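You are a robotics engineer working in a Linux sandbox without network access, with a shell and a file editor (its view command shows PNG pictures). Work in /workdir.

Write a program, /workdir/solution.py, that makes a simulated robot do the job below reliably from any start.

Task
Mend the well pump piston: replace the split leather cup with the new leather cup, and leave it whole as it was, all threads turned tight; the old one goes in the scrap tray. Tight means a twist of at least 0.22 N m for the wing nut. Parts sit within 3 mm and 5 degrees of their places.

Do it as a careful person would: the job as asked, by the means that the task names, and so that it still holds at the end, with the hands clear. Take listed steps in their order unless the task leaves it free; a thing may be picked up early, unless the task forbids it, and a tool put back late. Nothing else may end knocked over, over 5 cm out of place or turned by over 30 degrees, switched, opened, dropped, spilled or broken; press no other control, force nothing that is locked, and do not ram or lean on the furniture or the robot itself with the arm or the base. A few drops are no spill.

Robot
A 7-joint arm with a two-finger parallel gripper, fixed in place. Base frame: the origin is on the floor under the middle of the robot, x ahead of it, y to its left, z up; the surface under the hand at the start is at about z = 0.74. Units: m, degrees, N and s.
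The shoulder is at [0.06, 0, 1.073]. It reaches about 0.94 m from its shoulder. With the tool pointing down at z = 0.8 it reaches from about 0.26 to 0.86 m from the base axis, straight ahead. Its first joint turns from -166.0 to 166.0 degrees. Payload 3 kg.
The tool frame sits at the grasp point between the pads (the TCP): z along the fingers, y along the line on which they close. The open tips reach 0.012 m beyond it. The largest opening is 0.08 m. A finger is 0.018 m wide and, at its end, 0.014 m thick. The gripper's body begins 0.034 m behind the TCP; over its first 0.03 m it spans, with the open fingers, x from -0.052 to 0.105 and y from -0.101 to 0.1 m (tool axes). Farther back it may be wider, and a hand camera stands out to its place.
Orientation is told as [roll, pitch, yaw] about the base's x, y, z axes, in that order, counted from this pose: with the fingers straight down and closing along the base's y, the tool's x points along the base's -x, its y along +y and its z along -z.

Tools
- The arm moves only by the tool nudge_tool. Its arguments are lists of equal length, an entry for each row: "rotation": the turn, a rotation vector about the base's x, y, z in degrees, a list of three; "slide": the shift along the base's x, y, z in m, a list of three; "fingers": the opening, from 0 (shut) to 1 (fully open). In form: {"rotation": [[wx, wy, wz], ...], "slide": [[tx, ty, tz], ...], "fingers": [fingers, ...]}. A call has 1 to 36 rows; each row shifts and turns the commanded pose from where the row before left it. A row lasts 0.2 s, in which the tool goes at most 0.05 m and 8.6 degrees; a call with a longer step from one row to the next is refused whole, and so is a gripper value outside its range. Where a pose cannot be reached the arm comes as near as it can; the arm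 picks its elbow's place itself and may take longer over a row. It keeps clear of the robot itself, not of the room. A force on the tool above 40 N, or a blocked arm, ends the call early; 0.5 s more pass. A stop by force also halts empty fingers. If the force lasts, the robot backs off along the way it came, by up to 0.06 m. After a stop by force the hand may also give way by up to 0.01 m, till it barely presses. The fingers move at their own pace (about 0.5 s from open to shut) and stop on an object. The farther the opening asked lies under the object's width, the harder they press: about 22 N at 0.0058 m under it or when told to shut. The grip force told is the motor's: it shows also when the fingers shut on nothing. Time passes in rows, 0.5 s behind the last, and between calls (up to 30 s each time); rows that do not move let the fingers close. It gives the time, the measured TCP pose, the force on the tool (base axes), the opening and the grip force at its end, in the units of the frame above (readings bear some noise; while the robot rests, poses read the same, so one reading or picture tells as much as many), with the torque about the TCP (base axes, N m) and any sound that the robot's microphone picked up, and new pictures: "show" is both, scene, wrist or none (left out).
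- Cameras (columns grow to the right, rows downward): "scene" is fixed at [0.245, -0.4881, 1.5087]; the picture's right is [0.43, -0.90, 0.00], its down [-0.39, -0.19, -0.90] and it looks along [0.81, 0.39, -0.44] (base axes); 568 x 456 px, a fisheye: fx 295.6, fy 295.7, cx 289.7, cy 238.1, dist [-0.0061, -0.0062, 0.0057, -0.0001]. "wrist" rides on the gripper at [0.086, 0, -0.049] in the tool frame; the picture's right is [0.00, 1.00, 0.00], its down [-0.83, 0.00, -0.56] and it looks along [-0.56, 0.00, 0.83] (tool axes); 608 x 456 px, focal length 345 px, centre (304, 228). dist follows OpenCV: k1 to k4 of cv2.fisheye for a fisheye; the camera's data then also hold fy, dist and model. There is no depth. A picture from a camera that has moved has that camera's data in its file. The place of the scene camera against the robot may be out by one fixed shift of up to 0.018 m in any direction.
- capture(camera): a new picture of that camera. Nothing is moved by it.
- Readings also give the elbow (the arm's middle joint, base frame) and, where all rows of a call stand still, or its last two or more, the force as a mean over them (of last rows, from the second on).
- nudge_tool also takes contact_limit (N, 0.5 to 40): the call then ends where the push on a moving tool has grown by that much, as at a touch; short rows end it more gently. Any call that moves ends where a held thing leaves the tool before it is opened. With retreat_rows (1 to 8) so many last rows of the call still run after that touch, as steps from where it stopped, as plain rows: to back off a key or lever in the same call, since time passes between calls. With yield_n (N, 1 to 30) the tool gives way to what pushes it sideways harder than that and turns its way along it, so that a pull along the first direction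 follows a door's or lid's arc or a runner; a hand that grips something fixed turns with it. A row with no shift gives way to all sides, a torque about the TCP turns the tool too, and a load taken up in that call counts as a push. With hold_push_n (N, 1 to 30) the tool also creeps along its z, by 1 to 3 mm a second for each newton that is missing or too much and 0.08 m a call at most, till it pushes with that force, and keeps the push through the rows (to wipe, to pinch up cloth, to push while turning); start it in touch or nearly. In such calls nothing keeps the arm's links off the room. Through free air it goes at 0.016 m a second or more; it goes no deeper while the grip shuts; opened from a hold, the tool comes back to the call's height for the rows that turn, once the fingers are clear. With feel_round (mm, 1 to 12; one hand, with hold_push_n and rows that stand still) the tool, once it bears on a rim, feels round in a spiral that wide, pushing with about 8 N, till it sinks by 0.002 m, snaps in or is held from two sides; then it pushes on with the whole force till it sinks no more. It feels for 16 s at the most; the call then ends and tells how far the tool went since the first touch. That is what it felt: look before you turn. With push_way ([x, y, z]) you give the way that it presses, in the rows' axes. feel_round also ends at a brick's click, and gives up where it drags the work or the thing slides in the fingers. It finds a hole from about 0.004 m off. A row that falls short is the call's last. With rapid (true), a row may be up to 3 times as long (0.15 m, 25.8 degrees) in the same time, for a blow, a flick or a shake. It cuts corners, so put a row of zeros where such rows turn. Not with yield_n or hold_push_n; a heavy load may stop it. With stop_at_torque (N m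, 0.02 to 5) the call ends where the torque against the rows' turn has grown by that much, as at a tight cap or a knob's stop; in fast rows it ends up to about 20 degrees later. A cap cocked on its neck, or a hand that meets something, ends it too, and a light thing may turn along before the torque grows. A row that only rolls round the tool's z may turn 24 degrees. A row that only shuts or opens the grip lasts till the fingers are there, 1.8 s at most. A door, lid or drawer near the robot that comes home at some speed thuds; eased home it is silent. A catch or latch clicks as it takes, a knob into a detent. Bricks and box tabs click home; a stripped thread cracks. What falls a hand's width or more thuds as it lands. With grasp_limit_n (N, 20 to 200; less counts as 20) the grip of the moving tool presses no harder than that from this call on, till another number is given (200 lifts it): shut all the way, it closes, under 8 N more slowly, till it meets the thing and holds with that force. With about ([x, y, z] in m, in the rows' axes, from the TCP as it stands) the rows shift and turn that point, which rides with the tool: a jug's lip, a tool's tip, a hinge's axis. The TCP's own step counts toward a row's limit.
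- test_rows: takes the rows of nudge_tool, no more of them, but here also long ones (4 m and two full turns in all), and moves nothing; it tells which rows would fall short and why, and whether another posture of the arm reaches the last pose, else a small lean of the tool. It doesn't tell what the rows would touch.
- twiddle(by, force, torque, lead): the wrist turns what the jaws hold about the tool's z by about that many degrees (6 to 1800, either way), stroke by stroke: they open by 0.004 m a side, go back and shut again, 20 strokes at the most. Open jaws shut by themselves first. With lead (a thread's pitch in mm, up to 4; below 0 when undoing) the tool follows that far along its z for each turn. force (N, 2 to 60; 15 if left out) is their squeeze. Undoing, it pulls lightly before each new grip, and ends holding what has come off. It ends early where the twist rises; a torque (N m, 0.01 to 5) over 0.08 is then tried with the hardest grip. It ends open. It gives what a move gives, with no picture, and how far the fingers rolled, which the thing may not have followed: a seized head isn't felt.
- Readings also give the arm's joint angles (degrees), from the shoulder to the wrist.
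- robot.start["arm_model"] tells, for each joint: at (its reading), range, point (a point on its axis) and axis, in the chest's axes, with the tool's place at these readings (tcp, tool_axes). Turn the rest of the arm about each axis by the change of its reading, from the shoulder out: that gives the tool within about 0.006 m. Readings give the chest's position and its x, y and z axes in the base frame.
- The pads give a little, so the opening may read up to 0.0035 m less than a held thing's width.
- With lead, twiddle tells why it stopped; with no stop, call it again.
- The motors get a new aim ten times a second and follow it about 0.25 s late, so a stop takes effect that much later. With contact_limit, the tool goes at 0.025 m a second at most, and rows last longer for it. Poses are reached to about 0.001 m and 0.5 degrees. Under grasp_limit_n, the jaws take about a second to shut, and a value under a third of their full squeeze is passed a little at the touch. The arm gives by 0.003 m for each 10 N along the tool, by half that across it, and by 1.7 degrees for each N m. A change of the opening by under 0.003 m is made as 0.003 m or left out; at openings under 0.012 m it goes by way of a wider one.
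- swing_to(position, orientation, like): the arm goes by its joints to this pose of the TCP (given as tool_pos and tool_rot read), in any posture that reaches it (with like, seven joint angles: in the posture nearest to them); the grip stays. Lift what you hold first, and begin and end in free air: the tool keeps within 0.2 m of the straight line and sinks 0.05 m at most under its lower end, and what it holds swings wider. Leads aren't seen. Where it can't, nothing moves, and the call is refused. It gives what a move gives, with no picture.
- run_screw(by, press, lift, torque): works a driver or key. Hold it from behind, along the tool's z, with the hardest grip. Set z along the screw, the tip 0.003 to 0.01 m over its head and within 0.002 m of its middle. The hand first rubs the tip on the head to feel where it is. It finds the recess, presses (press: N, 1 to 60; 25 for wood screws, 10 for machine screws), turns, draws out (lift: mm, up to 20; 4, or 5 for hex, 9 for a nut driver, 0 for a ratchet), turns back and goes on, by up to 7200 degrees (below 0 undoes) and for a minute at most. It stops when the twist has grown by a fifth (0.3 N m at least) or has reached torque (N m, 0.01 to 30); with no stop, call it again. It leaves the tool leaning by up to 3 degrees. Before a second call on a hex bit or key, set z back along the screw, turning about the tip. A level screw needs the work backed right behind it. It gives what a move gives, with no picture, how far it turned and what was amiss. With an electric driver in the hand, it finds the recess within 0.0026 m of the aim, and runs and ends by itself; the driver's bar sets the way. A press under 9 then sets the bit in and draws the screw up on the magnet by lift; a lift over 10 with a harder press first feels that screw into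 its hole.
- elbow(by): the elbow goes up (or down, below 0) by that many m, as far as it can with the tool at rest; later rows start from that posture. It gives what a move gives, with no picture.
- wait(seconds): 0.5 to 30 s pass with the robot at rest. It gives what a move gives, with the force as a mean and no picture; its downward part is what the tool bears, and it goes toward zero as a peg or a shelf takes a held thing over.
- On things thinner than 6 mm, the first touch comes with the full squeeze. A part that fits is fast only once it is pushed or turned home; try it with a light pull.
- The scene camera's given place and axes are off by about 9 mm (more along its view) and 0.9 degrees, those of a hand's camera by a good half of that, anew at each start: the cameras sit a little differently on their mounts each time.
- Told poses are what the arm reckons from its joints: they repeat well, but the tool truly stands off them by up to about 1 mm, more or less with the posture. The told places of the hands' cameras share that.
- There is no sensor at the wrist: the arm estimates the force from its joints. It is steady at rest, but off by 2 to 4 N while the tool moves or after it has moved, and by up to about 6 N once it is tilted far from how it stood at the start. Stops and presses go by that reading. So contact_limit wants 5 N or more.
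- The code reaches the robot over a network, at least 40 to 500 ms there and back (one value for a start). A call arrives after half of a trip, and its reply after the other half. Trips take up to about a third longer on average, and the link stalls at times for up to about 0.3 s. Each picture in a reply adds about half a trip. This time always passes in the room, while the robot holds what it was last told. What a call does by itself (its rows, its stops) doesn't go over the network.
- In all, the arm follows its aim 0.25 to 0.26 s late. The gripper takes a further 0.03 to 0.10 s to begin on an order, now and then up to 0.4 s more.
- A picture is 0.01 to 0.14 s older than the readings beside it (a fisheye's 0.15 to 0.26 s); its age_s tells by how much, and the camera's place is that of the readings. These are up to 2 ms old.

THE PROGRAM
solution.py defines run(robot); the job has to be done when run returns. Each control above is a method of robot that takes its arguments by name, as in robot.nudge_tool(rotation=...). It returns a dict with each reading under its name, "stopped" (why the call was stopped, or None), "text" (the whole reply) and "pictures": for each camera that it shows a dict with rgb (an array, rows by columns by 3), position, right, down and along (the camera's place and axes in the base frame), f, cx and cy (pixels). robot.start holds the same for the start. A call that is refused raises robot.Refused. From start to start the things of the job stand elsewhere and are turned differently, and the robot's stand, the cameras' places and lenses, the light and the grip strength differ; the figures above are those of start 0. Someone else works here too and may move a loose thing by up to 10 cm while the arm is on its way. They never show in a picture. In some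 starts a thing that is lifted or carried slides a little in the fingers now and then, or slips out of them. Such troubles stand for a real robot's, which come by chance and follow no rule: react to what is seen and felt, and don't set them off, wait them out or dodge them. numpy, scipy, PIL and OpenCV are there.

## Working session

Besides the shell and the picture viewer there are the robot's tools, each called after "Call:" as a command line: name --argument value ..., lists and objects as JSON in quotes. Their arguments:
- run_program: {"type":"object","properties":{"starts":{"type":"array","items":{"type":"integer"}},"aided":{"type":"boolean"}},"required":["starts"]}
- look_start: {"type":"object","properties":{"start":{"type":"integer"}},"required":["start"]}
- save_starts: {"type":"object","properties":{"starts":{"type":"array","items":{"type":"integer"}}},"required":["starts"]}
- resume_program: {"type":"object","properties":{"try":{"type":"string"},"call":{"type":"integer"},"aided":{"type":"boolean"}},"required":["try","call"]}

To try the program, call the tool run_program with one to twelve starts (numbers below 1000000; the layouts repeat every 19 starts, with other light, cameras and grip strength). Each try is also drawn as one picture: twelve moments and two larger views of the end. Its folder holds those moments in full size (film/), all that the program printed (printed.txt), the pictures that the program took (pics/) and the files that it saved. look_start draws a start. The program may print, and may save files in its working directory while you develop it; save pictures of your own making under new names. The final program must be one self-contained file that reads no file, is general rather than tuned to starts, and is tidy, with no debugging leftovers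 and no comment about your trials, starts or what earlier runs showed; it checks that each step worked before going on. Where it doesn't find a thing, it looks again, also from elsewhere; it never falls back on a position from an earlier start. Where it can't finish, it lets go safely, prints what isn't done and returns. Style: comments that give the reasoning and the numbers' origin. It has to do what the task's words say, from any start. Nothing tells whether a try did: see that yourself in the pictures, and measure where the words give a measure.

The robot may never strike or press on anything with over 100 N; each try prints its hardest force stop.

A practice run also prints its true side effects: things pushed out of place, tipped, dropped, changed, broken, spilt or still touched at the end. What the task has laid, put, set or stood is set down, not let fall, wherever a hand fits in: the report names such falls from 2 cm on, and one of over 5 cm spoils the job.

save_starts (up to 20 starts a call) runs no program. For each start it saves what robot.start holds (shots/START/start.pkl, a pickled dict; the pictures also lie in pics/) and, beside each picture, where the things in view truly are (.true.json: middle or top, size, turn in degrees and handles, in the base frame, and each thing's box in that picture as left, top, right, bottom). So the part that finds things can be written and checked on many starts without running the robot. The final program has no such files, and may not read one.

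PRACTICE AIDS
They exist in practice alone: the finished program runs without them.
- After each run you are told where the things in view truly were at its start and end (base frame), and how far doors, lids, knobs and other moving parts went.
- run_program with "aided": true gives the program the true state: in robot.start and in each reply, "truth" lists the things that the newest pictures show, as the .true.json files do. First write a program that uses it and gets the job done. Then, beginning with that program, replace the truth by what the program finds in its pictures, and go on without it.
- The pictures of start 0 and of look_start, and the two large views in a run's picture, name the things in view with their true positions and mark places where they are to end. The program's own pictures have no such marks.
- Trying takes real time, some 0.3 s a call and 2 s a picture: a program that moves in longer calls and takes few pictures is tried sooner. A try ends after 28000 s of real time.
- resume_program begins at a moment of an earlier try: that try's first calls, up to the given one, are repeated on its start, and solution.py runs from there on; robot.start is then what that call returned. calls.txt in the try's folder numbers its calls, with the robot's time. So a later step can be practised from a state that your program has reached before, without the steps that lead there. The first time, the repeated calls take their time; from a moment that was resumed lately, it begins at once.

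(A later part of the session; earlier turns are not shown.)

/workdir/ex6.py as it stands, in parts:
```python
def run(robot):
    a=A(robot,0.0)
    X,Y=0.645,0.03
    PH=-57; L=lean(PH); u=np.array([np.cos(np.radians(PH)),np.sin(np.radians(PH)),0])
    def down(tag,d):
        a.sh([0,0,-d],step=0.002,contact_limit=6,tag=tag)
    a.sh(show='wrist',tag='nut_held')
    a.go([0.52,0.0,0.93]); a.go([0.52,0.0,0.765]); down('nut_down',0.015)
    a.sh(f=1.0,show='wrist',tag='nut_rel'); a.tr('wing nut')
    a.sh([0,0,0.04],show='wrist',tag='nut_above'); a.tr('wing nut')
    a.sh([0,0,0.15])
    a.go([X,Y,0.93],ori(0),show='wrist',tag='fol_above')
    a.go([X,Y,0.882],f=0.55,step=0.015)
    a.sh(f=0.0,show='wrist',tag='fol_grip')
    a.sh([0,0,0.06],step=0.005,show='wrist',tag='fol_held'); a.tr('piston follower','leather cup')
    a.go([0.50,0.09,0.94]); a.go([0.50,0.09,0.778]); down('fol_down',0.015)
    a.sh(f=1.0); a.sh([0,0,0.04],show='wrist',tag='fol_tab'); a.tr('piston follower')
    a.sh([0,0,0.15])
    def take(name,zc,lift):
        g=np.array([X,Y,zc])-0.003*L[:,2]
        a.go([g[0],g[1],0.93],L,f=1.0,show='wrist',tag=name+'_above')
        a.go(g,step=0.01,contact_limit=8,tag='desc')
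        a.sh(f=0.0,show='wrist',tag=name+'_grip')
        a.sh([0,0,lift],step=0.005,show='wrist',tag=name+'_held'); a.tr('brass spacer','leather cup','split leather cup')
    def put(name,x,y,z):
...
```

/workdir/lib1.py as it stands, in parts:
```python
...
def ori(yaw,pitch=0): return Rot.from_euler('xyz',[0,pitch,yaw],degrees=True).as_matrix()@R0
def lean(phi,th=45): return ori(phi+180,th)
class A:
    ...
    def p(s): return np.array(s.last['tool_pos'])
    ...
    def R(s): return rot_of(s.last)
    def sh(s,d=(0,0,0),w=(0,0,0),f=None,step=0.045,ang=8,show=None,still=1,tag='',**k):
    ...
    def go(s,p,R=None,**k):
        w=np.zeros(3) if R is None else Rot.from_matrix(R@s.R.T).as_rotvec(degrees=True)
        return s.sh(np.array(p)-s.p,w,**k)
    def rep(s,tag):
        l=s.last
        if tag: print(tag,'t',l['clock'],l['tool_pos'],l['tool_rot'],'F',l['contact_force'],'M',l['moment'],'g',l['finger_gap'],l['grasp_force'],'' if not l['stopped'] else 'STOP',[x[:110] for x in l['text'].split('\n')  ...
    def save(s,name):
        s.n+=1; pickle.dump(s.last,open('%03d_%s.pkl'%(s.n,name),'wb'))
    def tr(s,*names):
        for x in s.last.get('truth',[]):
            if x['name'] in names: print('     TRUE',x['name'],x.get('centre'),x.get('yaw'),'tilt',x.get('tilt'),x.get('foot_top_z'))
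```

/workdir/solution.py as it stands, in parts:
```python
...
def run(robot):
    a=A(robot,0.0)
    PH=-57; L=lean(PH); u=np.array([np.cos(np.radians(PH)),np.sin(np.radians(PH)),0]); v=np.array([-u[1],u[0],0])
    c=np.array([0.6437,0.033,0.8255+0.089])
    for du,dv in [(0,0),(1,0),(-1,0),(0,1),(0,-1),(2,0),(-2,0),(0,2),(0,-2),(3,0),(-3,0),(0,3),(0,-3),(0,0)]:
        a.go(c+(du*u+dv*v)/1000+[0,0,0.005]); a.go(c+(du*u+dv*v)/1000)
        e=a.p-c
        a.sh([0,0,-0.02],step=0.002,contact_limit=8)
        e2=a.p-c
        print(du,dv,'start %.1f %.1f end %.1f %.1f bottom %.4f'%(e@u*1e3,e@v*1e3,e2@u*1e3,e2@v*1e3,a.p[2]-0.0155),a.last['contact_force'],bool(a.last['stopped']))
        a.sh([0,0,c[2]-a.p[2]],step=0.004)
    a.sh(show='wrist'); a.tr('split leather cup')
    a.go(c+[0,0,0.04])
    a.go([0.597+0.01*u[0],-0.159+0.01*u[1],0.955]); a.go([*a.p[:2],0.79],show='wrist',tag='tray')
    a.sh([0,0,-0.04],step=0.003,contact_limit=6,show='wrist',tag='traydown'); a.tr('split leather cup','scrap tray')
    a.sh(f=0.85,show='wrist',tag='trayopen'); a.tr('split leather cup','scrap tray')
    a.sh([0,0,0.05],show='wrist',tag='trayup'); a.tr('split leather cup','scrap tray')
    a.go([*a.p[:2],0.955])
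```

```bash
cd /workdir; tail -1 runs/008_start14/calls.txt; cat > ex8.py <<'E'
def run(robot):
    a=A(robot,1.0)
    X,Y=0.645,0.03
    PH=-57; L=lean(PH); u=np.array([np.cos(np.radians(PH)),np.sin(np.radians(PH)),0]); v=np.array([-u[1],u[0],0])
    ALL=('brass spacer','leather cup','piston follower','wing nut')
    def pick(x,y,z,R,name,f=1.0):
        g=np.array([x,y,z])-0.003*R[:,2]
        a.go([g[0],g[1],0.95],R,f=f); a.go(g+[0,0,0.05],show='wrist',tag=name+'_pre'); a.go(g+[0,0,0.01]); a.go(g,step=0.01,contact_limit=8)
        a.sh(f=0.0,tag='grip'); a.go([*a.p[:2],0.95],show='wrist',tag=name+'_held')
    def feel(tag,R=4,F=8):
        a.last=robot.nudge_tool(rotation=[[0,0,0]]*2,slide=[[0,0,0]]*2,fingers=[0,0],hold_push_n=F,feel_round=R,push_way=[0,0,-1],show='wrist'); a.rep(tag); a.save(tag)
    def thread(name,h,off,zseat,R):
        c=np.array([X,Y,0.8925+h+0.005])-0.003*R[:,2]+(off[0]*u+off[1]*v)/1000
        a.go([c[0],c[1],0.95],R); a.go(c)
        a.sh([0,0,-0.015],step=0.002,contact_limit=6,tag=name+'_touch')
        if a.last['stopped']: feel(name+'_feel'); a.tr(*ALL)
        if a.p[2]>c[2]-0.007: return False
        a.sh([0,0,zseat+h-a.p[2]-0.003],step=0.005,contact_limit=10,show='wrist',tag=name+'_seat'); a.tr(*ALL)
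        a.sh(f=1.0 if name!='fol' else 0.5); a.go([*a.p[:2],0.95],show='wrist',tag=name+'_done'); a.tr(*ALL)
        return True
    pick(0.562,0.179,0.7545,L,'cup'); 
    if not thread('cup',0.0145,(2.5,0),0.81,L): return
    pick(0.552,0.298,0.772,L,'spacer')
    if not thread('spacer',0.032,(-1.5,2),0.814,L): return
E
cat lib1.py ex8.py > solution.py
```

```text
192 348.5 s nudge_tool
```

Call:
resume_program --try "008_start14" --call 192 --aided true

```text
start 14: the program ran to its end; ended at 404 s after 26 calls; force stops 0; side effects: none; picture: runs/009_start14/film.png
truly, at the start (base frame, m): leather cup middle [0.712, 0.043, 0.749], turned -130.0 degrees; brass spacer middle [0.645, 0.03, 0.832], turned -90.0 degrees; leather cup middle [0.645, 0.03, 0.859], turned -90.0 degrees; piston follower middle [0.645, 0.03, 0.867], turned -90.0 degrees; wing nut middle [0.645, 0.03, 0.893], turned -90.0 degrees; split leather cup middle [0.645, 0.03, 0.819], turned -90.0 degrees; scrap tray top [0.597, -0.159, 0.744], turned -110.0 degrees
truly, at the end (base frame, m): leather cup middle [0.712, 0.043, 0.749], turned -130.0 degrees; brass spacer middle [0.645, 0.03, 0.832], turned -90.0 degrees; leather cup middle [0.645, 0.029, 0.819], turned -90.0 degrees; piston follower middle [0.501, 0.091, 0.753], turned -90.0 degrees; wing nut middle [0.521, 0.0, 0.753], turned 89.0 degrees; split leather cup middle [0.604, -0.169, 0.753], turned -89.0 degrees; scrap tray top [0.597, -0.159, 0.744], turned -110.0 degrees; scrap tray middle [0.597, -0.159, 0.752], turned -110.0 degrees; leaflet middle [0.937, 0.042, 0.873], turned -78.0 degrees
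521, 0.0, 0.753] 89.0 tilt 0 [0.74, 0.766]
cup_done t 376.1 [0.6437, 0.031, 0.9498] [0.0, 45.1, 123.0] F [-0.1, -1.3, -1.3] M [-0.14, -0.16, -0.15] g 0.0796 0.0  
     TRUE leather cup [0.712, 0.043, 0.749] -130.0 tilt 0 [0.74, 0.758]
     TRUE brass spacer [0.552, 0.298, 0.758] -90.0 tilt 0 [0.74, 0.776]
     TRUE leather cup [0.645, 0.029, 0.819] -89.0 tilt 0 [0.81, 0.828]
     TRUE piston follower [0.501, 0.091, 0.753] -90.0 tilt 0 [0.74, 0.766]
     TRUE wing nut [0.521, 0.0, 0.753] 89.0 tilt 0 [0.74, 0.766]
spacer_pre t 379.9 [0.5519, 0.3, 0.824] [0.0, 45.2, 123.0] F [0.3, -1.3, 0.0] M [0.12, -0.2, -0.19] g 0.0796 0.1  
grip t 383.7 [0.5503, 0.2999, 0.7739] [0.0, 45.1, 123.0] F [-0.7, -4.0, -0.8] M [0.23, -0.36, 0.05] g 0.0468 30.9  
spacer_held t 385.4 [0.5508, 0.3, 0.9502] [0.0, 45.1, 123.0] F [-0.4, -0.2, -4.0] M [0.03, -0.2, -0.16] g 0.0468 31.0  
spacer_touch t 390.6 [0.6453, 0.0333, 0.9271] [0.0, 45.1, 123.0] F [-0.7, -2.4, -4.4] M [-0.07, -0.21, 0.0] g 0.0468 31.1 STOP 
spacer_feel t 399.3 [0.6429, 0.0321, 0.8479] [-0.4, 45.1, 122.4] F [-0.8, -1.8, -0.6] M [-0.21, -0.32, 0.14] g 0.0468 31.1  ['the tool went since the first touch: [-0.0013, -0.0008, -0.078]']
     TRUE leather cup [0.712, 0.043, 0.749] -130.0 tilt 0 [0.74, 0.758]
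     TRUE brass spacer [0.645, 0.03, 0.832] -90.0 tilt 0 [0.814, 0.85]
     TRUE leather cup [0.645, 0.029, 0.819] -90.0 tilt 0 [0.81, 0.828]
     TRUE piston follower [0.501, 0.091, 0.753] -90.0 tilt 0 [0.74, 0.766]
     TRUE wing nut [0.521, 0.0, 0.753] 89.0 tilt 0 [0.74, 0.766]
spacer_seat t 400.6 [0.6429, 0.032, 0.8479] [-0.5, 45.1, 122.3] F [-0.1, -1.3, -3.5] M [-0.14, -0.36, -0.04] g 0.0468 31.0 STOP 
     TRUE leather cup [0.712, 0.043, 0.749] -130.0 tilt 0 [0.74, 0.758]
     TRUE brass spacer [0.645, 0.03, 0.832] -90.0 tilt 0 [0.814, 0.85]
     TRUE leather cup [0.645, 0.029, 0.819] -90.0 tilt 0 [0.81, 0.828]
     TRUE piston follower [0.501, 0.091, 0.753] -90.0 tilt 0 [0.74, 0.766]
     TRUE wing nut [0.521, 0.0, 0.753] 89.0 tilt 0 [0.74, 0.766]
spacer_done t 403.4 [0.6432, 0.0322, 0.9495] [-0.5, 45.0, 122.3] F [0.1, -2.8, 0.2] M [0.32, -0.26, -0.03] g 0.08 0.1  
     TRUE leather cup [0.712, 0.043, 0.749] -130.0 tilt 0 [0.74, 0.758]
     TRUE brass spacer [0.645, 0.03, 0.832] -90.0 tilt 0 [0.814, 0.85]
     TRUE leather cup [0.645, 0.029, 0.819] -90.0 tilt 0 [0.81, 0.828]
     TRUE piston follower [0.501, 0.091, 0.753] -90.0 tilt 0 [0.74, 0.766]
     TRUE wing nut [0.521, 0.0, 0.753] 89.0 tilt 0 [0.74, 0.766]
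```

```bash
cd /workdir; grep -v TRUE runs/009_start14/printed.txt | head -7 | cut -c1-230; tail -1 runs/009_start14/calls.txt; cat > ex9.py <<'E'
def run(robot):
    a=A(robot,1.0)
    X,Y=0.645,0.03
    PH=-57; L=lean(PH); u=np.array([np.cos(np.radians(PH)),np.sin(np.radians(PH)),0]); v=np.array([-u[1],u[0],0])
    def pick(x,y,z,R,name,f=1.0):
        g=np.array([x,y,z])-0.003*R[:,2]
        a.go([g[0],g[1],0.97],R,f=f); a.go(g+[0,0,0.05],contact_limit=8,show='wrist',tag=name+'_pre'); a.go(g+[0,0,0.01],contact_limit=8); a.go(g,step=0.01,contact_limit=8)
        a.sh(f=0.0,tag='grip'); a.go([*a.p[:2],0.96],show='wrist',tag=name+'_held')
    def feel(tag,R=4,F=8):
        a.last=robot.nudge_tool(rotation=[[0,0,0]]*2,slide=[[0,0,0]]*2,fingers=[0,0],hold_push_n=F,feel_round=R,push_way=[0,0,-1],show='wrist'); a.rep(tag); a.save(tag)
    def thread(name,h,off,zseat,R,tn):
        c=np.array([X,Y,0.8925+h+0.005])-0.003*R[:,2]+(off[0]*u+off[1]*v)/1000
        a.go([c[0],c[1],0.95],R); a.go(c)
        a.sh([0,0,-0.015],step=0.002,contact_limit=6,tag=name+'_touch')
        if a.last['stopped']: feel(name+'_feel'); a.tr(tn)
        if a.p[2]>c[2]-0.007: return False
        a.sh([0,0,zseat+h-a.p[2]-0.003],step=0.005,contact_limit=10,show='wrist',tag=name+'_seat')
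        a.sh(f=1.0 if name!='fol' else 0.5); a.go([*a.p[:2],0.95],show='wrist',tag=name+'_done'); a.tr(tn)
        return True
    # new cup: box side toward piston, 12 deg lean away, oblique
    R=ori(-169+25,-12)
    a.go([0.7,0.04,1.0],ori(60)); a.go([0.7,0.04,1.0],ori(140)); 
    R=ori(191-25,-12)
    pick(0.712,0.043,0.751,R,'new',f=0.9)
    a.go([0.6,0.25,0.96],ori(150,-12)); a.go([0.6,0.25,0.762]); a.sh([0,0,-0.015],step=0.002,contact_limit=6); a.sh(f=1.0); a.sh([0,0,0.05],show='wrist',tag='reg')
    c=[t for t in a.last['truth'] if t['name']=='leather cup' and t['centre'][2]<0.76][0]['centre']; a.sh([0,0,0.15])
    pick(c[0],c[1],0.7545,L,'cup')
    if not thread('cup',0.0145,(0,-2.5),0.85,L,'leather cup'): return
    pick(0.501,0.091,0.765,ori(0),'fol',f=0.8)
    if not thread('fol',0.025,(2,1),0.854,ori(0),'piston follower'): return
    pick(0.521,0.0,0.753,ori(89),'nut',f=0.8)
    a.go([X,Y,0.95],ori(90)); a.go([X,Y,0.915],show='wrist',tag='nut_hover')
E
cat lib1.py ex9.py > solution.py
```

```text
cup_pre t 352.7 [0.561, 0.1803, 0.807] [0.0, 45.2, 123.0] F [-0.4, -2.1, -2.0] M [0.17, -0.43, -0.06] g 0.0796 0.0  
grip t 356.9 [0.5609, 0.1809, 0.7567] [0.0, 45.1, 123.0] F [-0.8, -0.9, 0.2] M [-0.17, -0.35, -0.19] g 0.0556 30.8  
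cup_held t 358.8 [0.5607, 0.1811, 0.9499] [0.0, 45.1, 123.0] F [-1.2, -1.2, -0.7] M [-0.07, -0.29, -0.11] g 0.0556 30.9  
cup_touch t 363.3 [0.645, 0.0303, 0.9083] [0.0, 45.1, 123.0] F [-0.4, -0.3, -0.6] M [0.04, -0.23, -0.06] g 0.0556 30.7 STOP 
cup_feel t 371.8 [0.6436, 0.0308, 0.8289] [0.0, 45.1, 123.0] F [1.4, -1.7, 0.1] M [0.17, -0.07, -0.18] g 0.0556 31.2  ['the tool went since the first touch: [-0.0011, 0.0, -0.0791]']
cup_seat t 373.2 [0.6436, 0.0309, 0.8262] [0.0, 45.1, 123.0] F [0.5, -1.4, -0.3] M [-0.02, -0.35, -0.1] g 0.0556 30.8 STOP 
cup_done t 376.1 [0.6437, 0.031, 0.9498] [0.0, 45.1, 123.0] F [-0.1, -1.3, -1.3] M [-0.14, -0.16, -0.15] g 0.0796 0.0  
218 403.4 s nudge_tool
```

Call:
resume_program --try "009_start14" --call 218 --aided true

```text
start 14: the program ran to its end; ended at 469 s after 24 calls; force stops 0; side effects: none; picture: runs/010_start14/film.png
truly, at the start (base frame, m): leather cup middle [0.712, 0.043, 0.749], turned -130.0 degrees; brass spacer middle [0.645, 0.03, 0.832], turned -90.0 degrees; leather cup middle [0.645, 0.03, 0.859], turned -90.0 degrees; piston follower middle [0.645, 0.03, 0.867], turned -90.0 degrees; wing nut middle [0.645, 0.03, 0.893], turned -90.0 degrees; split leather cup middle [0.645, 0.03, 0.819], turned -90.0 degrees; scrap tray top [0.597, -0.159, 0.744], turned -110.0 degrees
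truly, at the end (base frame, m): leather cup middle [0.711, 0.036, 0.749], turned -131.0 degrees; brass spacer middle [0.645, 0.03, 0.832], turned -91.0 degrees; leather cup middle [0.644, 0.03, 0.819], turned -91.0 degrees; piston follower middle [0.501, 0.091, 0.753], turned -90.0 degrees; wing nut middle [0.521, 0.0, 0.753], turned 89.0 degrees; split leather cup middle [0.604, -0.169, 0.753], turned -89.0 degrees; scrap tray top [0.597, -0.159, 0.744], turned -110.0 degrees; scrap tray middle [0.597, -0.159, 0.752], turned -110.0 degrees; leaflet middle [0.937, 0.042, 0.873], turned -78.0 degrees
new_pre t 418.8 [0.713, 0.0429, 0.8034] [0.0, -12.1, 166.0] F [-1.5, 0.6, -1.4] M [-0.06, -0.14, 0.01] g 0.072 0.1  
grip t 424.1 [0.7132, 0.0426, 0.7722] [0.2, -12.4, 165.8] F [0.9, -0.4, 0.7] M [0.17, 0.17, -0.1] g 0.0 24.4  
new_held t 426.1 [0.713, 0.0433, 0.9595] [0.1, -12.2, 165.8] F [-1.8, 1.0, -0.6] M [-0.03, -0.26, -0.05] g 0.0 24.6  
reg t 436.6 [0.5995, 0.2505, 0.8033] [-0.1, -12.1, 150.1] F [-0.5, 0.3, -1.8] M [0.11, -0.06, 0.11] g 0.0796 0.1  
cup_pre t 445.5 [0.7102, 0.0374, 0.8835] [0.1, 45.0, 123.2] F [-1.1, -3.0, 0.1] M [0.18, -0.28, 0.06] g 0.0796 0.0 STOP 
grip t 449.4 [0.71, 0.0384, 0.8829] [0.2, 45.4, 123.0] F [1.1, -1.5, -1.1] M [-0.09, -0.13, -0.18] g 0.0 24.3  
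cup_held t 450.7 [0.71, 0.0383, 0.96] [0.0, 45.0, 123.0] F [0.8, -0.1, 0.0] M [-0.05, -0.11, -0.01] g 0.0 23.9  
cup_touch t 455.1 [0.641, 0.0299, 0.9084] [0.1, 45.1, 123.0] F [-2.3, -1.5, -0.2] M [-0.07, -0.21, -0.12] g 0.0 24.4 STOP 
cup_feel t 468.6 [0.6315, 0.0303, 0.9078] [-0.2, 45.9, 122.3] F [4.4, -10.3, 8.7] M [0.05, -0.45, -0.3] g 0.0 24.1  ['the tool went since the first touch: [-0.0097, 0.0004, -0.0002]']
     TRUE leather cup [0.711, 0.036, 0.749] -131.0 tilt 0 [0.74, 0.758]
     TRUE leather cup [0.644, 0.03, 0.819] -91.0 tilt 0 [0.81, 0.828]
```

```bash
cd /workdir; cat runs/010_start14/printed.txt | cut -c1-200;  tail -1 runs/010_start14/calls.txt
```

```text
new_pre t 418.8 [0.713, 0.0429, 0.8034] [0.0, -12.1, 166.0] F [-1.5, 0.6, -1.4] M [-0.06, -0.14, 0.01] g 0.072 0.1  
grip t 424.1 [0.7132, 0.0426, 0.7722] [0.2, -12.4, 165.8] F [0.9, -0.4, 0.7] M [0.17, 0.17, -0.1] g 0.0 24.4  
new_held t 426.1 [0.713, 0.0433, 0.9595] [0.1, -12.2, 165.8] F [-1.8, 1.0, -0.6] M [-0.03, -0.26, -0.05] g 0.0 24.6  
reg t 436.6 [0.5995, 0.2505, 0.8033] [-0.1, -12.1, 150.1] F [-0.5, 0.3, -1.8] M [0.11, -0.06, 0.11] g 0.0796 0.1  
cup_pre t 445.5 [0.7102, 0.0374, 0.8835] [0.1, 45.0, 123.2] F [-1.1, -3.0, 0.1] M [0.18, -0.28, 0.06] g 0.0796 0.0 STOP 
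grip t 449.4 [0.71, 0.0384, 0.8829] [0.2, 45.4, 123.0] F [1.1, -1.5, -1.1] M [-0.09, -0.13, -0.18] g 0.0 24.3  
cup_held t 450.7 [0.71, 0.0383, 0.96] [0.0, 45.0, 123.0] F [0.8, -0.1, 0.0] M [-0.05, -0.11, -0.01] g 0.0 23.9  
cup_touch t 455.1 [0.641, 0.0299, 0.9084] [0.1, 45.1, 123.0] F [-2.3, -1.5, -0.2] M [-0.07, -0.21, -0.12] g 0.0 24.4 STOP 
cup_feel t 468.6 [0.6315, 0.0303, 0.9078] [-0.2, 45.9, 122.3] F [4.4, -10.3, 8.7] M [0.05, -0.45, -0.3] g 0.0 24.1  ['the tool went since the first touch: [-0.0097, 0.0004, -0.0002]']
     TRUE leather cup [0.711, 0.036, 0.749] -131.0 tilt 0 [0.74, 0.758]
     TRUE leather cup [0.644, 0.03, 0.819] -91.0 tilt 0 [0.81, 0.828]
242 468.6 s nudge_tool
```

```bash
cd /workdir; cat > ex10.py <<'E'
def run(robot):
    a=A(robot,0.0)
    X,Y=0.6448,0.0300
    # nut foot = tcp-0.0163
    for dx,dy in [(0,0),(1,0),(2,0),(3,0),(0,1),(0,2),(0,3),(-2,0),(0,-2)]:
        a.go([X+dx/1e3,Y+dy/1e3,0.918]); a.go([X+dx/1e3,Y+dy/1e3,0.914]); p0=a.p
        a.sh([0,0,-0.012],step=0.002,contact_limit=7)
        print(dx,dy,'start',np.round((p0-[X,Y,0])*1e3,1)[:2],'end',np.round((a.p-[X,Y,0.0163])*1e3,1),a.last['contact_force'],a.last['text'].split('\n')[-1][:60])
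        a.sh([0,0,0.008],step=0.002,contact_limit=10)
        if a.last['stopped']: print('stuck')
    a.go([X,Y,0.918]); a.go([X,Y,0.914])
    a.sh([0,0,-0.012],step=0.002,contact_limit=7,tag='touch')
    for k in range(16):
        a.sh([0,0,-0.000875],[0,0,-180],ang=10,stop_at_torque=0.3,tag='turn')
        st=a.last['stopped']; p=a.p
        if st: break
        if k<2:
            a.sh([0,0,0.004],step=0.001,contact_limit=7,tag='pull')
            if not a.last['stopped']:
                a.sh([0,0,0.004]); a.sh(w=[0,0,180],ang=20); a.sh([0,0,-0.012],step=0.002,contact_limit=7,tag='touch'); continue
        a.sh(f=1.0,show='wrist' if k in(0,1) else None); a.tr('wing nut')
        a.sh(w=[0,0,180],ang=23); a.go([X,Y,p[2]],ori(90)); a.sh(f=0.0)
    a.sh(show='wrist',tag='end'); a.tr('wing nut')
E
cat lib1.py ex10.py > solution.py
```

```text
(no output)
```

Call:
resume_program --try "006_start14" --call 87 --aided true

```text
start 14: the program ran to its end; ended at 250 s after 57 calls; force stops 0; side effects: piston nut is still touched; picture: runs/011_start14/film.png
truly, at the start (base frame, m): leather cup middle [0.712, 0.043, 0.749], turned -130.0 degrees; brass spacer middle [0.645, 0.03, 0.832], turned -90.0 degrees; leather cup middle [0.645, 0.03, 0.859], turned -90.0 degrees; piston follower middle [0.645, 0.03, 0.867], turned -90.0 degrees; wing nut middle [0.645, 0.03, 0.893], turned -90.0 degrees; split leather cup middle [0.645, 0.03, 0.819], turned -90.0 degrees; scrap tray top [0.597, -0.159, 0.744], turned -110.0 degrees
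truly, at the end (base frame, m): leather cup middle [0.712, 0.043, 0.749], turned -130.0 degrees; brass spacer middle [0.645, 0.03, 0.832], turned -90.0 degrees; leather cup middle [0.645, 0.03, 0.859], turned -90.0 degrees; piston follower middle [0.645, 0.03, 0.867], turned -90.0 degrees; wing nut middle [0.645, 0.03, 0.901], turned 85.0 degrees; split leather cup middle [0.645, 0.03, 0.819], turned -90.0 degrees; scrap tray top [0.597, -0.159, 0.744], turned -110.0 degrees; scrap tray middle [0.597, -0.159, 0.752], turned -110.0 degrees; leaflet middle [0.937, 0.042, 0.873], turned -78.0 degrees
 0.3, -1.0] stopped in row 6: the force on the tool changed by as much a
1 0 start [1.8 0.1] end [ 0.000e+00 -1.000e-01  8.905e+02] [-4.6, -0.8, 2.3] stopped in row 5: the force on the tool changed by as much a
2 0 start [2.1 0.1] end [2.000e+00 1.000e-01 8.931e+02] [-3.1, 0.4, 0.3] stopped in row 4: the force on the tool changed by as much a
3 0 start [ 3.3 -0.2] end [ 3.500e+00 -2.000e-01  8.938e+02] [-0.6, 0.1, 3.4] stopped in row 5: the force on the tool changed by as much a
0 1 start [-0.5  0.7] end [-1.00e-01  5.00e-01  8.91e+02] [-0.4, -0.5, -1.0] stopped in row 5: the force on the tool changed by as much a
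0 2 start [0.  2.2] end [  0.    1.9 891.1] [-0.9, 0.8, -0.4] stopped in row 5: the force on the tool changed by as much a
0 3 start [-0.2  3. ] end [  0.    2.8 891.3] [-1.5, -0.2, 1.4] stopped in row 6: the force on the tool changed by as much a
-2 0 start [-2.1  0.6] end [-1.900e+00  8.000e-01  8.946e+02] [-1.4, 2.1, 1.4] stopped in row 5: the force on the tool changed by as much a
0 -2 start [ 0.1 -1.9] end [ 2.000e-01 -2.000e+00  8.943e+02] [-1.8, 0.3, 0.7] stopped in row 5: the force on the tool changed by as much a
touch t 210.8 [0.6448, 0.0301, 0.91] [-0.1, -0.1, 90.4] F [-1.6, -0.2, -1.8] M [0.0, -0.25, -0.14] g 0.0228 31.3 STOP 
turn t 216.5 [0.6445, 0.0299, 0.91] [0.1, 0.0, -89.5] F [-0.9, 0.9, -0.5] M [-0.2, -0.35, 0.09] g 0.0228 30.7  
pull t 218.2 [0.6447, 0.0298, 0.9144] [0.1, 0.0, -89.5] F [-0.2, 1.1, -1.0] M [0.03, -0.24, 0.0] g 0.0228 31.3  
touch t 223.7 [0.6449, 0.0307, 0.911] [0.0, -0.2, 90.0] F [-0.8, 1.5, -0.2] M [-0.26, -0.16, 0.02] g 0.0224 31.2 STOP 
turn t 228.2 [0.6448, 0.0293, 0.9102] [-0.1, -0.3, -89.9] F [1.6, -1.5, -2.2] M [-0.05, -0.2, -0.02] g 0.0224 30.6  
pull t 229.9 [0.6448, 0.0293, 0.9102] [-0.1, -0.3, -89.9] F [-0.5, 0.3, 0.0] M [-0.05, -0.2, -0.04] g 0.0224 30.6 STOP 
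     TRUE wing nut [0.645, 0.03, 0.902] -75.0 tilt 0 [0.89, 0.915]
turn t 241.1 [0.6447, 0.0295, 0.9091] [-0.1, -0.2, -90.4] F [0.5, -0.2, -0.7] M [-0.13, -0.4, 0.02] g 0.0224 30.7  
     TRUE wing nut [0.645, 0.03, 0.901] 105.0 tilt 0 [0.889, 0.914]
turn t 249.1 [0.6449, 0.0301, 0.9086] [-0.1, 0.1, 70.0] F [-0.9, 0.5, -1.5] M [0.01, -0.21, -0.01] g 0.0224 31.3 STOP ['stopped in row 3: the torque grew by the amount asked; the commanded pose is now the measured one']
end t 250.2 [0.6449, 0.0301, 0.9086] [-0.1, 0.1, 70.0] F [-1.1, 0.8, -1.5] M [0.0, -0.2, -0.02] g 0.0224 31.4  
     TRUE wing nut [0.645, 0.03, 0.901] 85.0 tilt 0 [0.889, 0.914]
```

```bash
cd /workdir; head -14 runs/011_start14/printed.txt | cut -c1-200;  tail -1 runs/011_start14/calls.txt
```

```text
0 0 start [-0.5  0.4] end [1.000e-01 2.000e-01 8.904e+02] [-1.8, 0.3, -1.0] stopped in row 6: the force on the tool changed by as much a
1 0 start [1.8 0.1] end [ 0.000e+00 -1.000e-01  8.905e+02] [-4.6, -0.8, 2.3] stopped in row 5: the force on the tool changed by as much a
2 0 start [2.1 0.1] end [2.000e+00 1.000e-01 8.931e+02] [-3.1, 0.4, 0.3] stopped in row 4: the force on the tool changed by as much a
3 0 start [ 3.3 -0.2] end [ 3.500e+00 -2.000e-01  8.938e+02] [-0.6, 0.1, 3.4] stopped in row 5: the force on the tool changed by as much a
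0 1 start [-0.5  0.7] end [-1.00e-01  5.00e-01  8.91e+02] [-0.4, -0.5, -1.0] stopped in row 5: the force on the tool changed by as much a
0 2 start [0.  2.2] end [  0.    1.9 891.1] [-0.9, 0.8, -0.4] stopped in row 5: the force on the tool changed by as much a
0 3 start [-0.2  3. ] end [  0.    2.8 891.3] [-1.5, -0.2, 1.4] stopped in row 6: the force on the tool changed by as much a
-2 0 start [-2.1  0.6] end [-1.900e+00  8.000e-01  8.946e+02] [-1.4, 2.1, 1.4] stopped in row 5: the force on the tool changed by as much a
0 -2 start [ 0.1 -1.9] end [ 2.000e-01 -2.000e+00  8.943e+02] [-1.8, 0.3, 0.7] stopped in row 5: the force on the tool changed by as much a
touch t 210.8 [0.6448, 0.0301, 0.91] [-0.1, -0.1, 90.4] F [-1.6, -0.2, -1.8] M [0.0, -0.25, -0.14] g 0.0228 31.3 STOP 
turn t 216.5 [0.6445, 0.0299, 0.91] [0.1, 0.0, -89.5] F [-0.9, 0.9, -0.5] M [-0.2, -0.35, 0.09] g 0.0228 30.7  
pull t 218.2 [0.6447, 0.0298, 0.9144] [0.1, 0.0, -89.5] F [-0.2, 1.1, -1.0] M [0.03, -0.24, 0.0] g 0.0228 31.3  
touch t 223.7 [0.6449, 0.0307, 0.911] [0.0, -0.2, 90.0] F [-0.8, 1.5, -0.2] M [-0.26, -0.16, 0.02] g 0.0224 31.2 STOP 
turn t 228.2 [0.6448, 0.0293, 0.9102] [-0.1, -0.3, -89.9] F [1.6, -1.5, -2.2] M [-0.05, -0.2, -0.02] g 0.0224 30.6  
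144 250.2 s nudge_tool
```

```bash
cd /workdir; cat > ex11.py <<'E'
def run(robot):
    a=A(robot,0.0)
    X,Y=0.6448,0.0300
    a.sh(f=1.0); a.go([X,Y,0.904],ori(85)); a.sh(f=0.0)
    for k in range(14):
        a.sh([0,0,-0.000875],[0,0,-180],ang=10,stop_at_torque=0.5,tag='turn')
        st=a.last['stopped']; p=a.p; y=a.last['tool_rot'][2]
        if st: break
        a.sh(f=1.0)
        a.sh(w=[0,0,180],ang=23); a.go([X,Y,p[2]],ori(y+180)); a.sh(f=0.0)
    a.sh(show='wrist',tag='end'); a.tr('wing nut')
    for k in range(10):
        a.sh(w=[0,0,-1.5],tag='inc',show='wrist' if k%3==2 else None)
        if k%3==2: a.tr('wing nut')
    a.sh(f=1.0,tag='open',show='wrist'); a.tr('wing nut')
E
cat lib1.py ex11.py > solution.py
```

```text
(no output)
```

Call:
resume_program --try "011_start14" --call 144 --aided true

```text
start 14: the program ran to its end; ended at 392 s after 61 calls; force stops 0; side effects: none; picture: runs/012_start14/film.png
truly, at the start (base frame, m): leather cup middle [0.712, 0.043, 0.749], turned -130.0 degrees; brass spacer middle [0.645, 0.03, 0.832], turned -90.0 degrees; leather cup middle [0.645, 0.03, 0.859], turned -90.0 degrees; piston follower middle [0.645, 0.03, 0.867], turned -90.0 degrees; wing nut middle [0.645, 0.03, 0.893], turned -90.0 degrees; split leather cup middle [0.645, 0.03, 0.819], turned -90.0 degrees; scrap tray top [0.597, -0.159, 0.744], turned -110.0 degrees
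truly, at the end (base frame, m): leather cup middle [0.712, 0.043, 0.749], turned -130.0 degrees; brass spacer middle [0.645, 0.03, 0.832], turned -90.0 degrees; leather cup middle [0.645, 0.03, 0.859], turned -90.0 degrees; piston follower middle [0.645, 0.03, 0.867], turned -90.0 degrees; wing nut middle [0.645, 0.03, 0.893], turned 65.0 degrees; split leather cup middle [0.645, 0.03, 0.819], turned -90.0 degrees; scrap tray top [0.597, -0.159, 0.744], turned -110.0 degrees; scrap tray middle [0.597, -0.159, 0.752], turned -110.0 degrees; leaflet middle [0.937, 0.042, 0.873], turned -78.0 degrees
-0.39, -0.03] g 0.0228 31.3  
turn t 321.1 [0.6449, 0.0302, 0.9] [0.1, -0.1, -95.4] F [-0.8, 2.4, -0.4] M [-0.08, -0.36, -0.11] g 0.0228 30.9  
turn t 333.8 [0.6449, 0.0301, 0.8993] [0.0, -0.2, -95.6] F [-1.1, -0.5, -3.5] M [0.16, -0.3, -0.16] g 0.0228 31.2  
turn t 345.8 [0.6447, 0.03, 0.8982] [-0.2, -0.5, -95.8] F [2.1, -2.2, -0.5] M [0.08, -0.1, -0.09] g 0.0228 31.2  
turn t 357.6 [0.6449, 0.0296, 0.8971] [-0.2, -0.1, -96.0] F [2.2, -1.3, 1.0] M [-0.01, -0.21, -0.08] g 0.0228 31.2  
turn t 369.7 [0.6449, 0.0298, 0.8962] [-0.2, 0.0, -96.5] F [2.6, -1.8, -1.1] M [0.01, 0.01, -0.09] g 0.0228 31.0  
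turn t 378.2 [0.6448, 0.0298, 0.8957] [0.0, -0.3, 32.3] F [-0.5, 0.8, 0.0] M [0.05, -0.17, -0.15] g 0.0232 31.0 STOP ['stopped in row 7: the torque grew by the amount asked; the commanded pose is now the measured one']
end t 379.3 [0.6448, 0.0297, 0.8957] [0.0, -0.3, 32.6] F [-0.6, 0.3, -0.2] M [0.11, -0.16, -0.02] g 0.023 30.4  
     TRUE wing nut [0.645, 0.03, 0.893] 70.0 tilt 0 [0.88, 0.905]
inc t 380.4 [0.6449, 0.0298, 0.8956] [0.0, -0.3, 31.5] F [-2.2, -0.8, -1.2] M [0.0, -0.48, 0.09] g 0.023 30.8  
inc t 381.6 [0.6449, 0.0298, 0.8956] [0.0, -0.3, 29.9] F [-1.1, -0.6, 1.4] M [-0.22, -0.2, -0.09] g 0.0228 30.7  
inc t 382.6 [0.6449, 0.0298, 0.8956] [0.0, -0.2, 28.4] F [-0.9, -1.3, 0.3] M [0.08, -0.3, 0.03] g 0.0228 30.9  
     TRUE wing nut [0.645, 0.03, 0.893] 70.0 tilt 0 [0.88, 0.905]
inc t 383.8 [0.645, 0.0298, 0.8956] [0.0, -0.2, 27.7] F [-1.0, -0.8, 0.3] M [-0.41, -0.48, 0.29] g 0.0228 31.2  
inc t 384.9 [0.645, 0.0298, 0.8956] [0.0, -0.2, 26.7] F [-0.7, -1.0, 0.2] M [-0.47, -0.36, 0.48] g 0.0228 30.7  
inc t 386.0 [0.645, 0.0298, 0.8956] [0.0, -0.2, 25.7] F [-2.0, 0.7, 0.3] M [0.1, -0.29, 1.01] g 0.023 31.4  
     TRUE wing nut [0.645, 0.03, 0.893] 70.0 tilt 0 [0.88, 0.905]
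inc t 387.2 [0.645, 0.0298, 0.8956] [0.0, -0.1, 24.3] F [-0.4, 0.2, -0.5] M [0.29, -0.28, 1.01] g 0.0232 31.2  
inc t 388.3 [0.645, 0.0298, 0.8956] [0.0, -0.1, 22.9] F [-2.3, -0.2, -0.4] M [0.51, -0.45, 1.12] g 0.0232 31.0  
inc t 389.3 [0.645, 0.0298, 0.8956] [0.1, -0.2, 21.6] F [-2.6, 1.8, 0.3] M [-0.82, -0.42, 1.15] g 0.0232 31.1  
     TRUE wing nut [0.645, 0.03, 0.893] 66.0 tilt 0 [0.88, 0.905]
inc t 390.5 [0.645, 0.0298, 0.8956] [0.1, -0.2, 20.1] F [-1.9, -1.4, -0.1] M [0.48, -0.5, 1.32] g 0.0232 31.0  
open t 391.8 [0.645, 0.0298, 0.8956] [0.2, -0.2, 18.1] F [-2.3, -0.2, -0.7] M [0.06, -0.3, -0.1] g 0.08 0.1  
     TRUE wing nut [0.645, 0.03, 0.893] 65.0 tilt 0 [0.88, 0.905]
```

```bash
cd /workdir; cat > ex12.py <<'E'
def run(robot):
    a=A(robot,0.0)
    for k in range(16):
        a.sh(w=[0,0,-4],ang=1,tag='inc',show='wrist' if k%4==3 else None)
        if k%4==3: a.tr('wing nut')
        if 'crack' in a.last['text'] or a.last['stopped']: break
E
cat lib1.py ex12.py > solution.py; tail -2 runs/012_start14/calls.txt
```

```text
204 390.5 s nudge_tool
205 391.8 s nudge_tool
```

Call:
resume_program --try "012_start14" --call 204 --aided true

```text
start 14: the program ran to its end; ended at 418 s after 16 calls; force stops 0; side effects: piston nut is still touched; picture: runs/013_start14/film.png
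truly, at the start (base frame, m): leather cup middle [0.712, 0.043, 0.749], turned -130.0 degrees; brass spacer middle [0.645, 0.03, 0.832], turned -90.0 degrees; leather cup middle [0.645, 0.03, 0.859], turned -90.0 degrees; piston follower middle [0.645, 0.03, 0.867], turned -90.0 degrees; wing nut middle [0.645, 0.03, 0.893], turned -90.0 degrees; split leather cup middle [0.645, 0.03, 0.819], turned -90.0 degrees; scrap tray top [0.597, -0.159, 0.744], turned -110.0 degrees
truly, at the end (base frame, m): leather cup middle [0.712, 0.043, 0.749], turned -130.0 degrees; brass spacer middle [0.645, 0.03, 0.832], turned -90.0 degrees; leather cup middle [0.645, 0.03, 0.859], turned -90.0 degrees; piston follower middle [0.645, 0.03, 0.867], turned -90.0 degrees; wing nut middle [0.645, 0.03, 0.893], turned 21.0 degrees; split leather cup middle [0.645, 0.03, 0.819], turned -90.0 degrees; scrap tray top [0.597, -0.159, 0.744], turned -110.0 degrees; scrap tray middle [0.597, -0.159, 0.752], turned -110.0 degrees; leaflet middle [0.937, 0.042, 0.873], turned -78.0 degrees
inc t 392.2 [0.6447, 0.0301, 0.8956] [0.1, -0.1, 16.5] F [-0.5, 1.3, -0.8] M [0.09, -0.2, 1.26] g 0.0232 30.7  
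inc t 393.9 [0.6447, 0.0301, 0.8955] [0.1, -0.1, 12.8] F [-0.6, -0.7, -0.3] M [0.1, -0.36, 1.63] g 0.0236 31.2  
inc t 395.5 [0.6447, 0.0301, 0.8955] [0.0, -0.1, 9.3] F [-1.4, -1.2, 0.9] M [0.42, -0.51, 1.8] g 0.024 31.2  
inc t 397.3 [0.6448, 0.0302, 0.8955] [0.0, -0.1, 5.6] F [-1.4, -2.9, -0.8] M [0.5, -0.46, 2.09] g 0.0246 31.1  
     TRUE wing nut [0.645, 0.03, 0.893] 52.0 tilt 0 [0.88, 0.905]
inc t 399.0 [0.6449, 0.0303, 0.8955] [-0.1, 0.0, 1.8] F [-2.3, -1.0, 0.3] M [-0.42, -0.12, 2.28] g 0.0254 31.3  
inc t 400.7 [0.6451, 0.0305, 0.8954] [-0.1, 0.0, -1.8] F [-0.9, -2.0, -0.5] M [-0.18, -0.08, 2.32] g 0.0264 30.8  
inc t 402.4 [0.6451, 0.0304, 0.8954] [-0.1, -0.1, -5.5] F [5.2, -0.3, -0.4] M [0.25, -0.1, 2.46] g 0.027 31.0  
inc t 404.1 [0.645, 0.0304, 0.8954] [-0.1, -0.1, -9.2] F [4.3, -1.8, 1.1] M [0.38, -0.2, 2.95] g 0.028 30.8  
     TRUE wing nut [0.645, 0.03, 0.893] 42.0 tilt 0 [0.88, 0.905]
inc t 405.8 [0.645, 0.0303, 0.8954] [-0.1, -0.1, -13.0] F [1.9, 1.3, -1.4] M [-0.57, 0.13, 2.96] g 0.0292 31.0  
inc t 407.5 [0.6451, 0.0304, 0.8954] [-0.1, 0.0, -16.8] F [0.5, -0.3, -4.8] M [-0.08, -0.51, 3.06] g 0.0304 30.9  
inc t 409.2 [0.6451, 0.0303, 0.8954] [-0.1, -0.1, -20.2] F [0.9, -1.2, -1.1] M [-0.56, 0.33, 3.0] g 0.0316 30.9  
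inc t 410.9 [0.6451, 0.0303, 0.8954] [-0.2, 0.0, -24.2] F [0.3, -1.2, 1.4] M [-0.6, 0.37, 3.36] g 0.0328 31.2  
     TRUE wing nut [0.645, 0.03, 0.893] 31.0 tilt 0 [0.88, 0.905]
inc t 412.6 [0.645, 0.0302, 0.8954] [-0.2, 0.0, -27.9] F [2.5, -1.7, -1.3] M [-0.43, 0.52, 3.33] g 0.034 31.3  
inc t 414.3 [0.6451, 0.0303, 0.8954] [-0.2, 0.0, -31.3] F [-2.7, -2.8, -2.5] M [0.4, -1.0, 3.87] g 0.0354 31.1  
inc t 416.0 [0.6451, 0.0302, 0.8954] [-0.2, 0.0, -34.9] F [-2.9, -3.4, -3.4] M [0.37, -1.18, 4.05] g 0.0368 30.9  
inc t 417.7 [0.6451, 0.0302, 0.8954] [0.2, -0.2, -38.5] F [-1.7, -2.1, -4.1] M [0.05, -1.13, 4.39] g 0.0382 31.3  
     TRUE wing nut [0.645, 0.03, 0.893] 21.0 tilt 0 [0.88, 0.905]
```

```bash
cd /workdir; python3 - <<'E'
import pickle,cv2,numpy as np,glob
def C(f,u,v,h,s):
    im=pickle.load(open(glob.glob(f)[0],'rb'))['pictures']['wrist']['rgb'][:,:,::-1]
    im=cv2.copyMakeBorder(im,150,150,150,150,0)
    return cv2.resize(im[v-h+150:v+h+150,u-h+150:u+h+150],(s,s),interpolation=cv2.INTER_CUBIC)
r='runs/007_start14/'
o=[C(r+'001*',292,360,100,480),C(r+'003*',293,290,70,480),C(r+'006*',293,360,100,480),C(r+'007*',295,260,70,480),
   C(r+'008*',295,355,75,480),C(r+'011*',295,360,85,480),C(r+'014*',295,370,100,480),C(r+'015*',295,360,75,480)]
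cv2.imwrite('a.png',np.vstack([np.hstack(o[:4]),np.hstack(o[4:])]))
E
```

```text
(no output)
```

View /workdir/a.png

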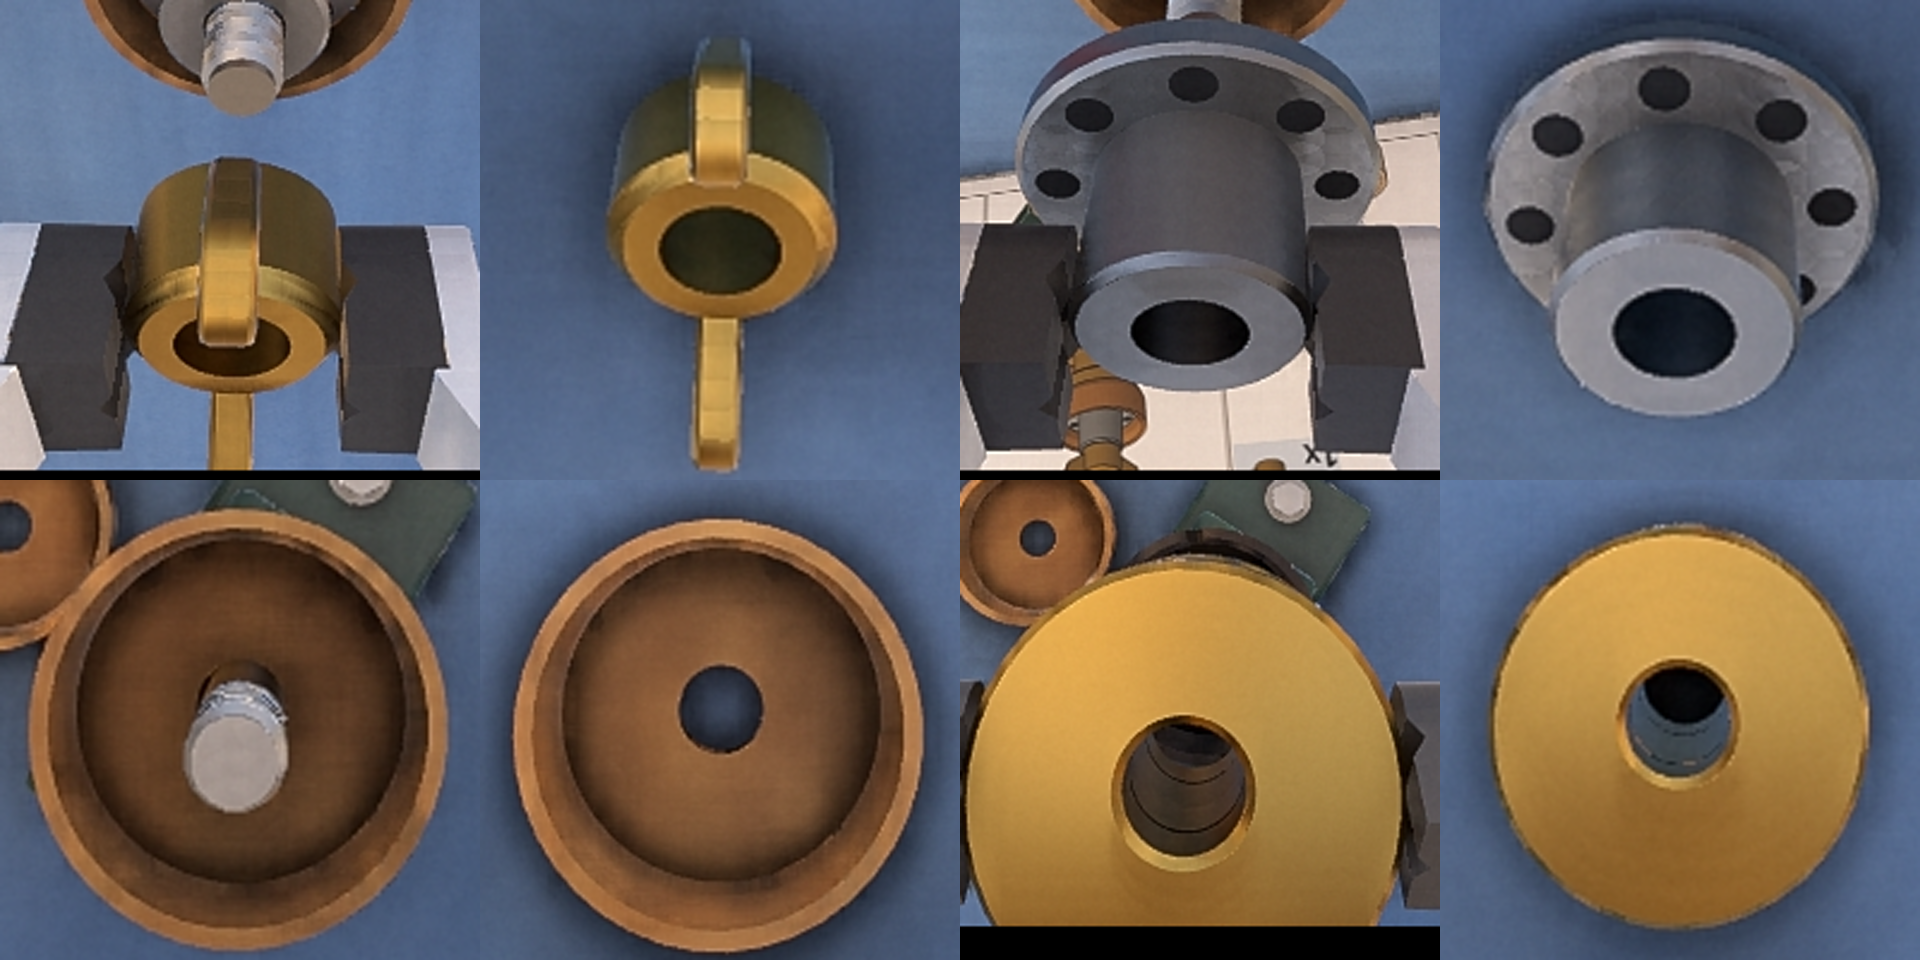

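```bash
cd /workdir; cat > ex13.py <<'E'
def run(robot):
    a=A(robot,1.0)
    t=[x for x in robot.start['truth'] if x['name']=='wing nut'][0]; P=np.array(t['centre']); az=np.degrees(np.arctan2(P[1],P[0]))
    ur=np.array([*P[:2],0])/np.hypot(*P[:2]); ut=np.array([-ur[1],ur[0],0]); B=np.array([*P[:2],0])
    a0=np.degrees(np.arctan2(a.p[1],a.p[0]))
    a.go([0.5*np.cos(np.radians(a0)),0.5*np.sin(np.radians(a0)),1.15],ori(a0,15),show='wrist',still=2)
    for s in (-1,1):
        a.go(B-0.14*ur+s*0.14*ut+[0,0,1.15],ori(az,20),show='wrist',still=2)
    a.go(B+[0,0,1.05],ori(az))
    for y in (-60,30,120,185):
        a.go(B+[0,0,0.945],ori(az+y),show='wrist',still=2)
    a.go(B+[0,0,1.05],ori(az+120,45),show='wrist',still=2)
    a.go(B+[0,0,0.945],ori(az+120,45),show='wrist',still=2)
    print(a.last['joint angles'],[x for x in a.last['truth'] if x['name']=='leaflet'])
E
cat lib1.py ex13.py > solution.py
```

```text
(no output)
```

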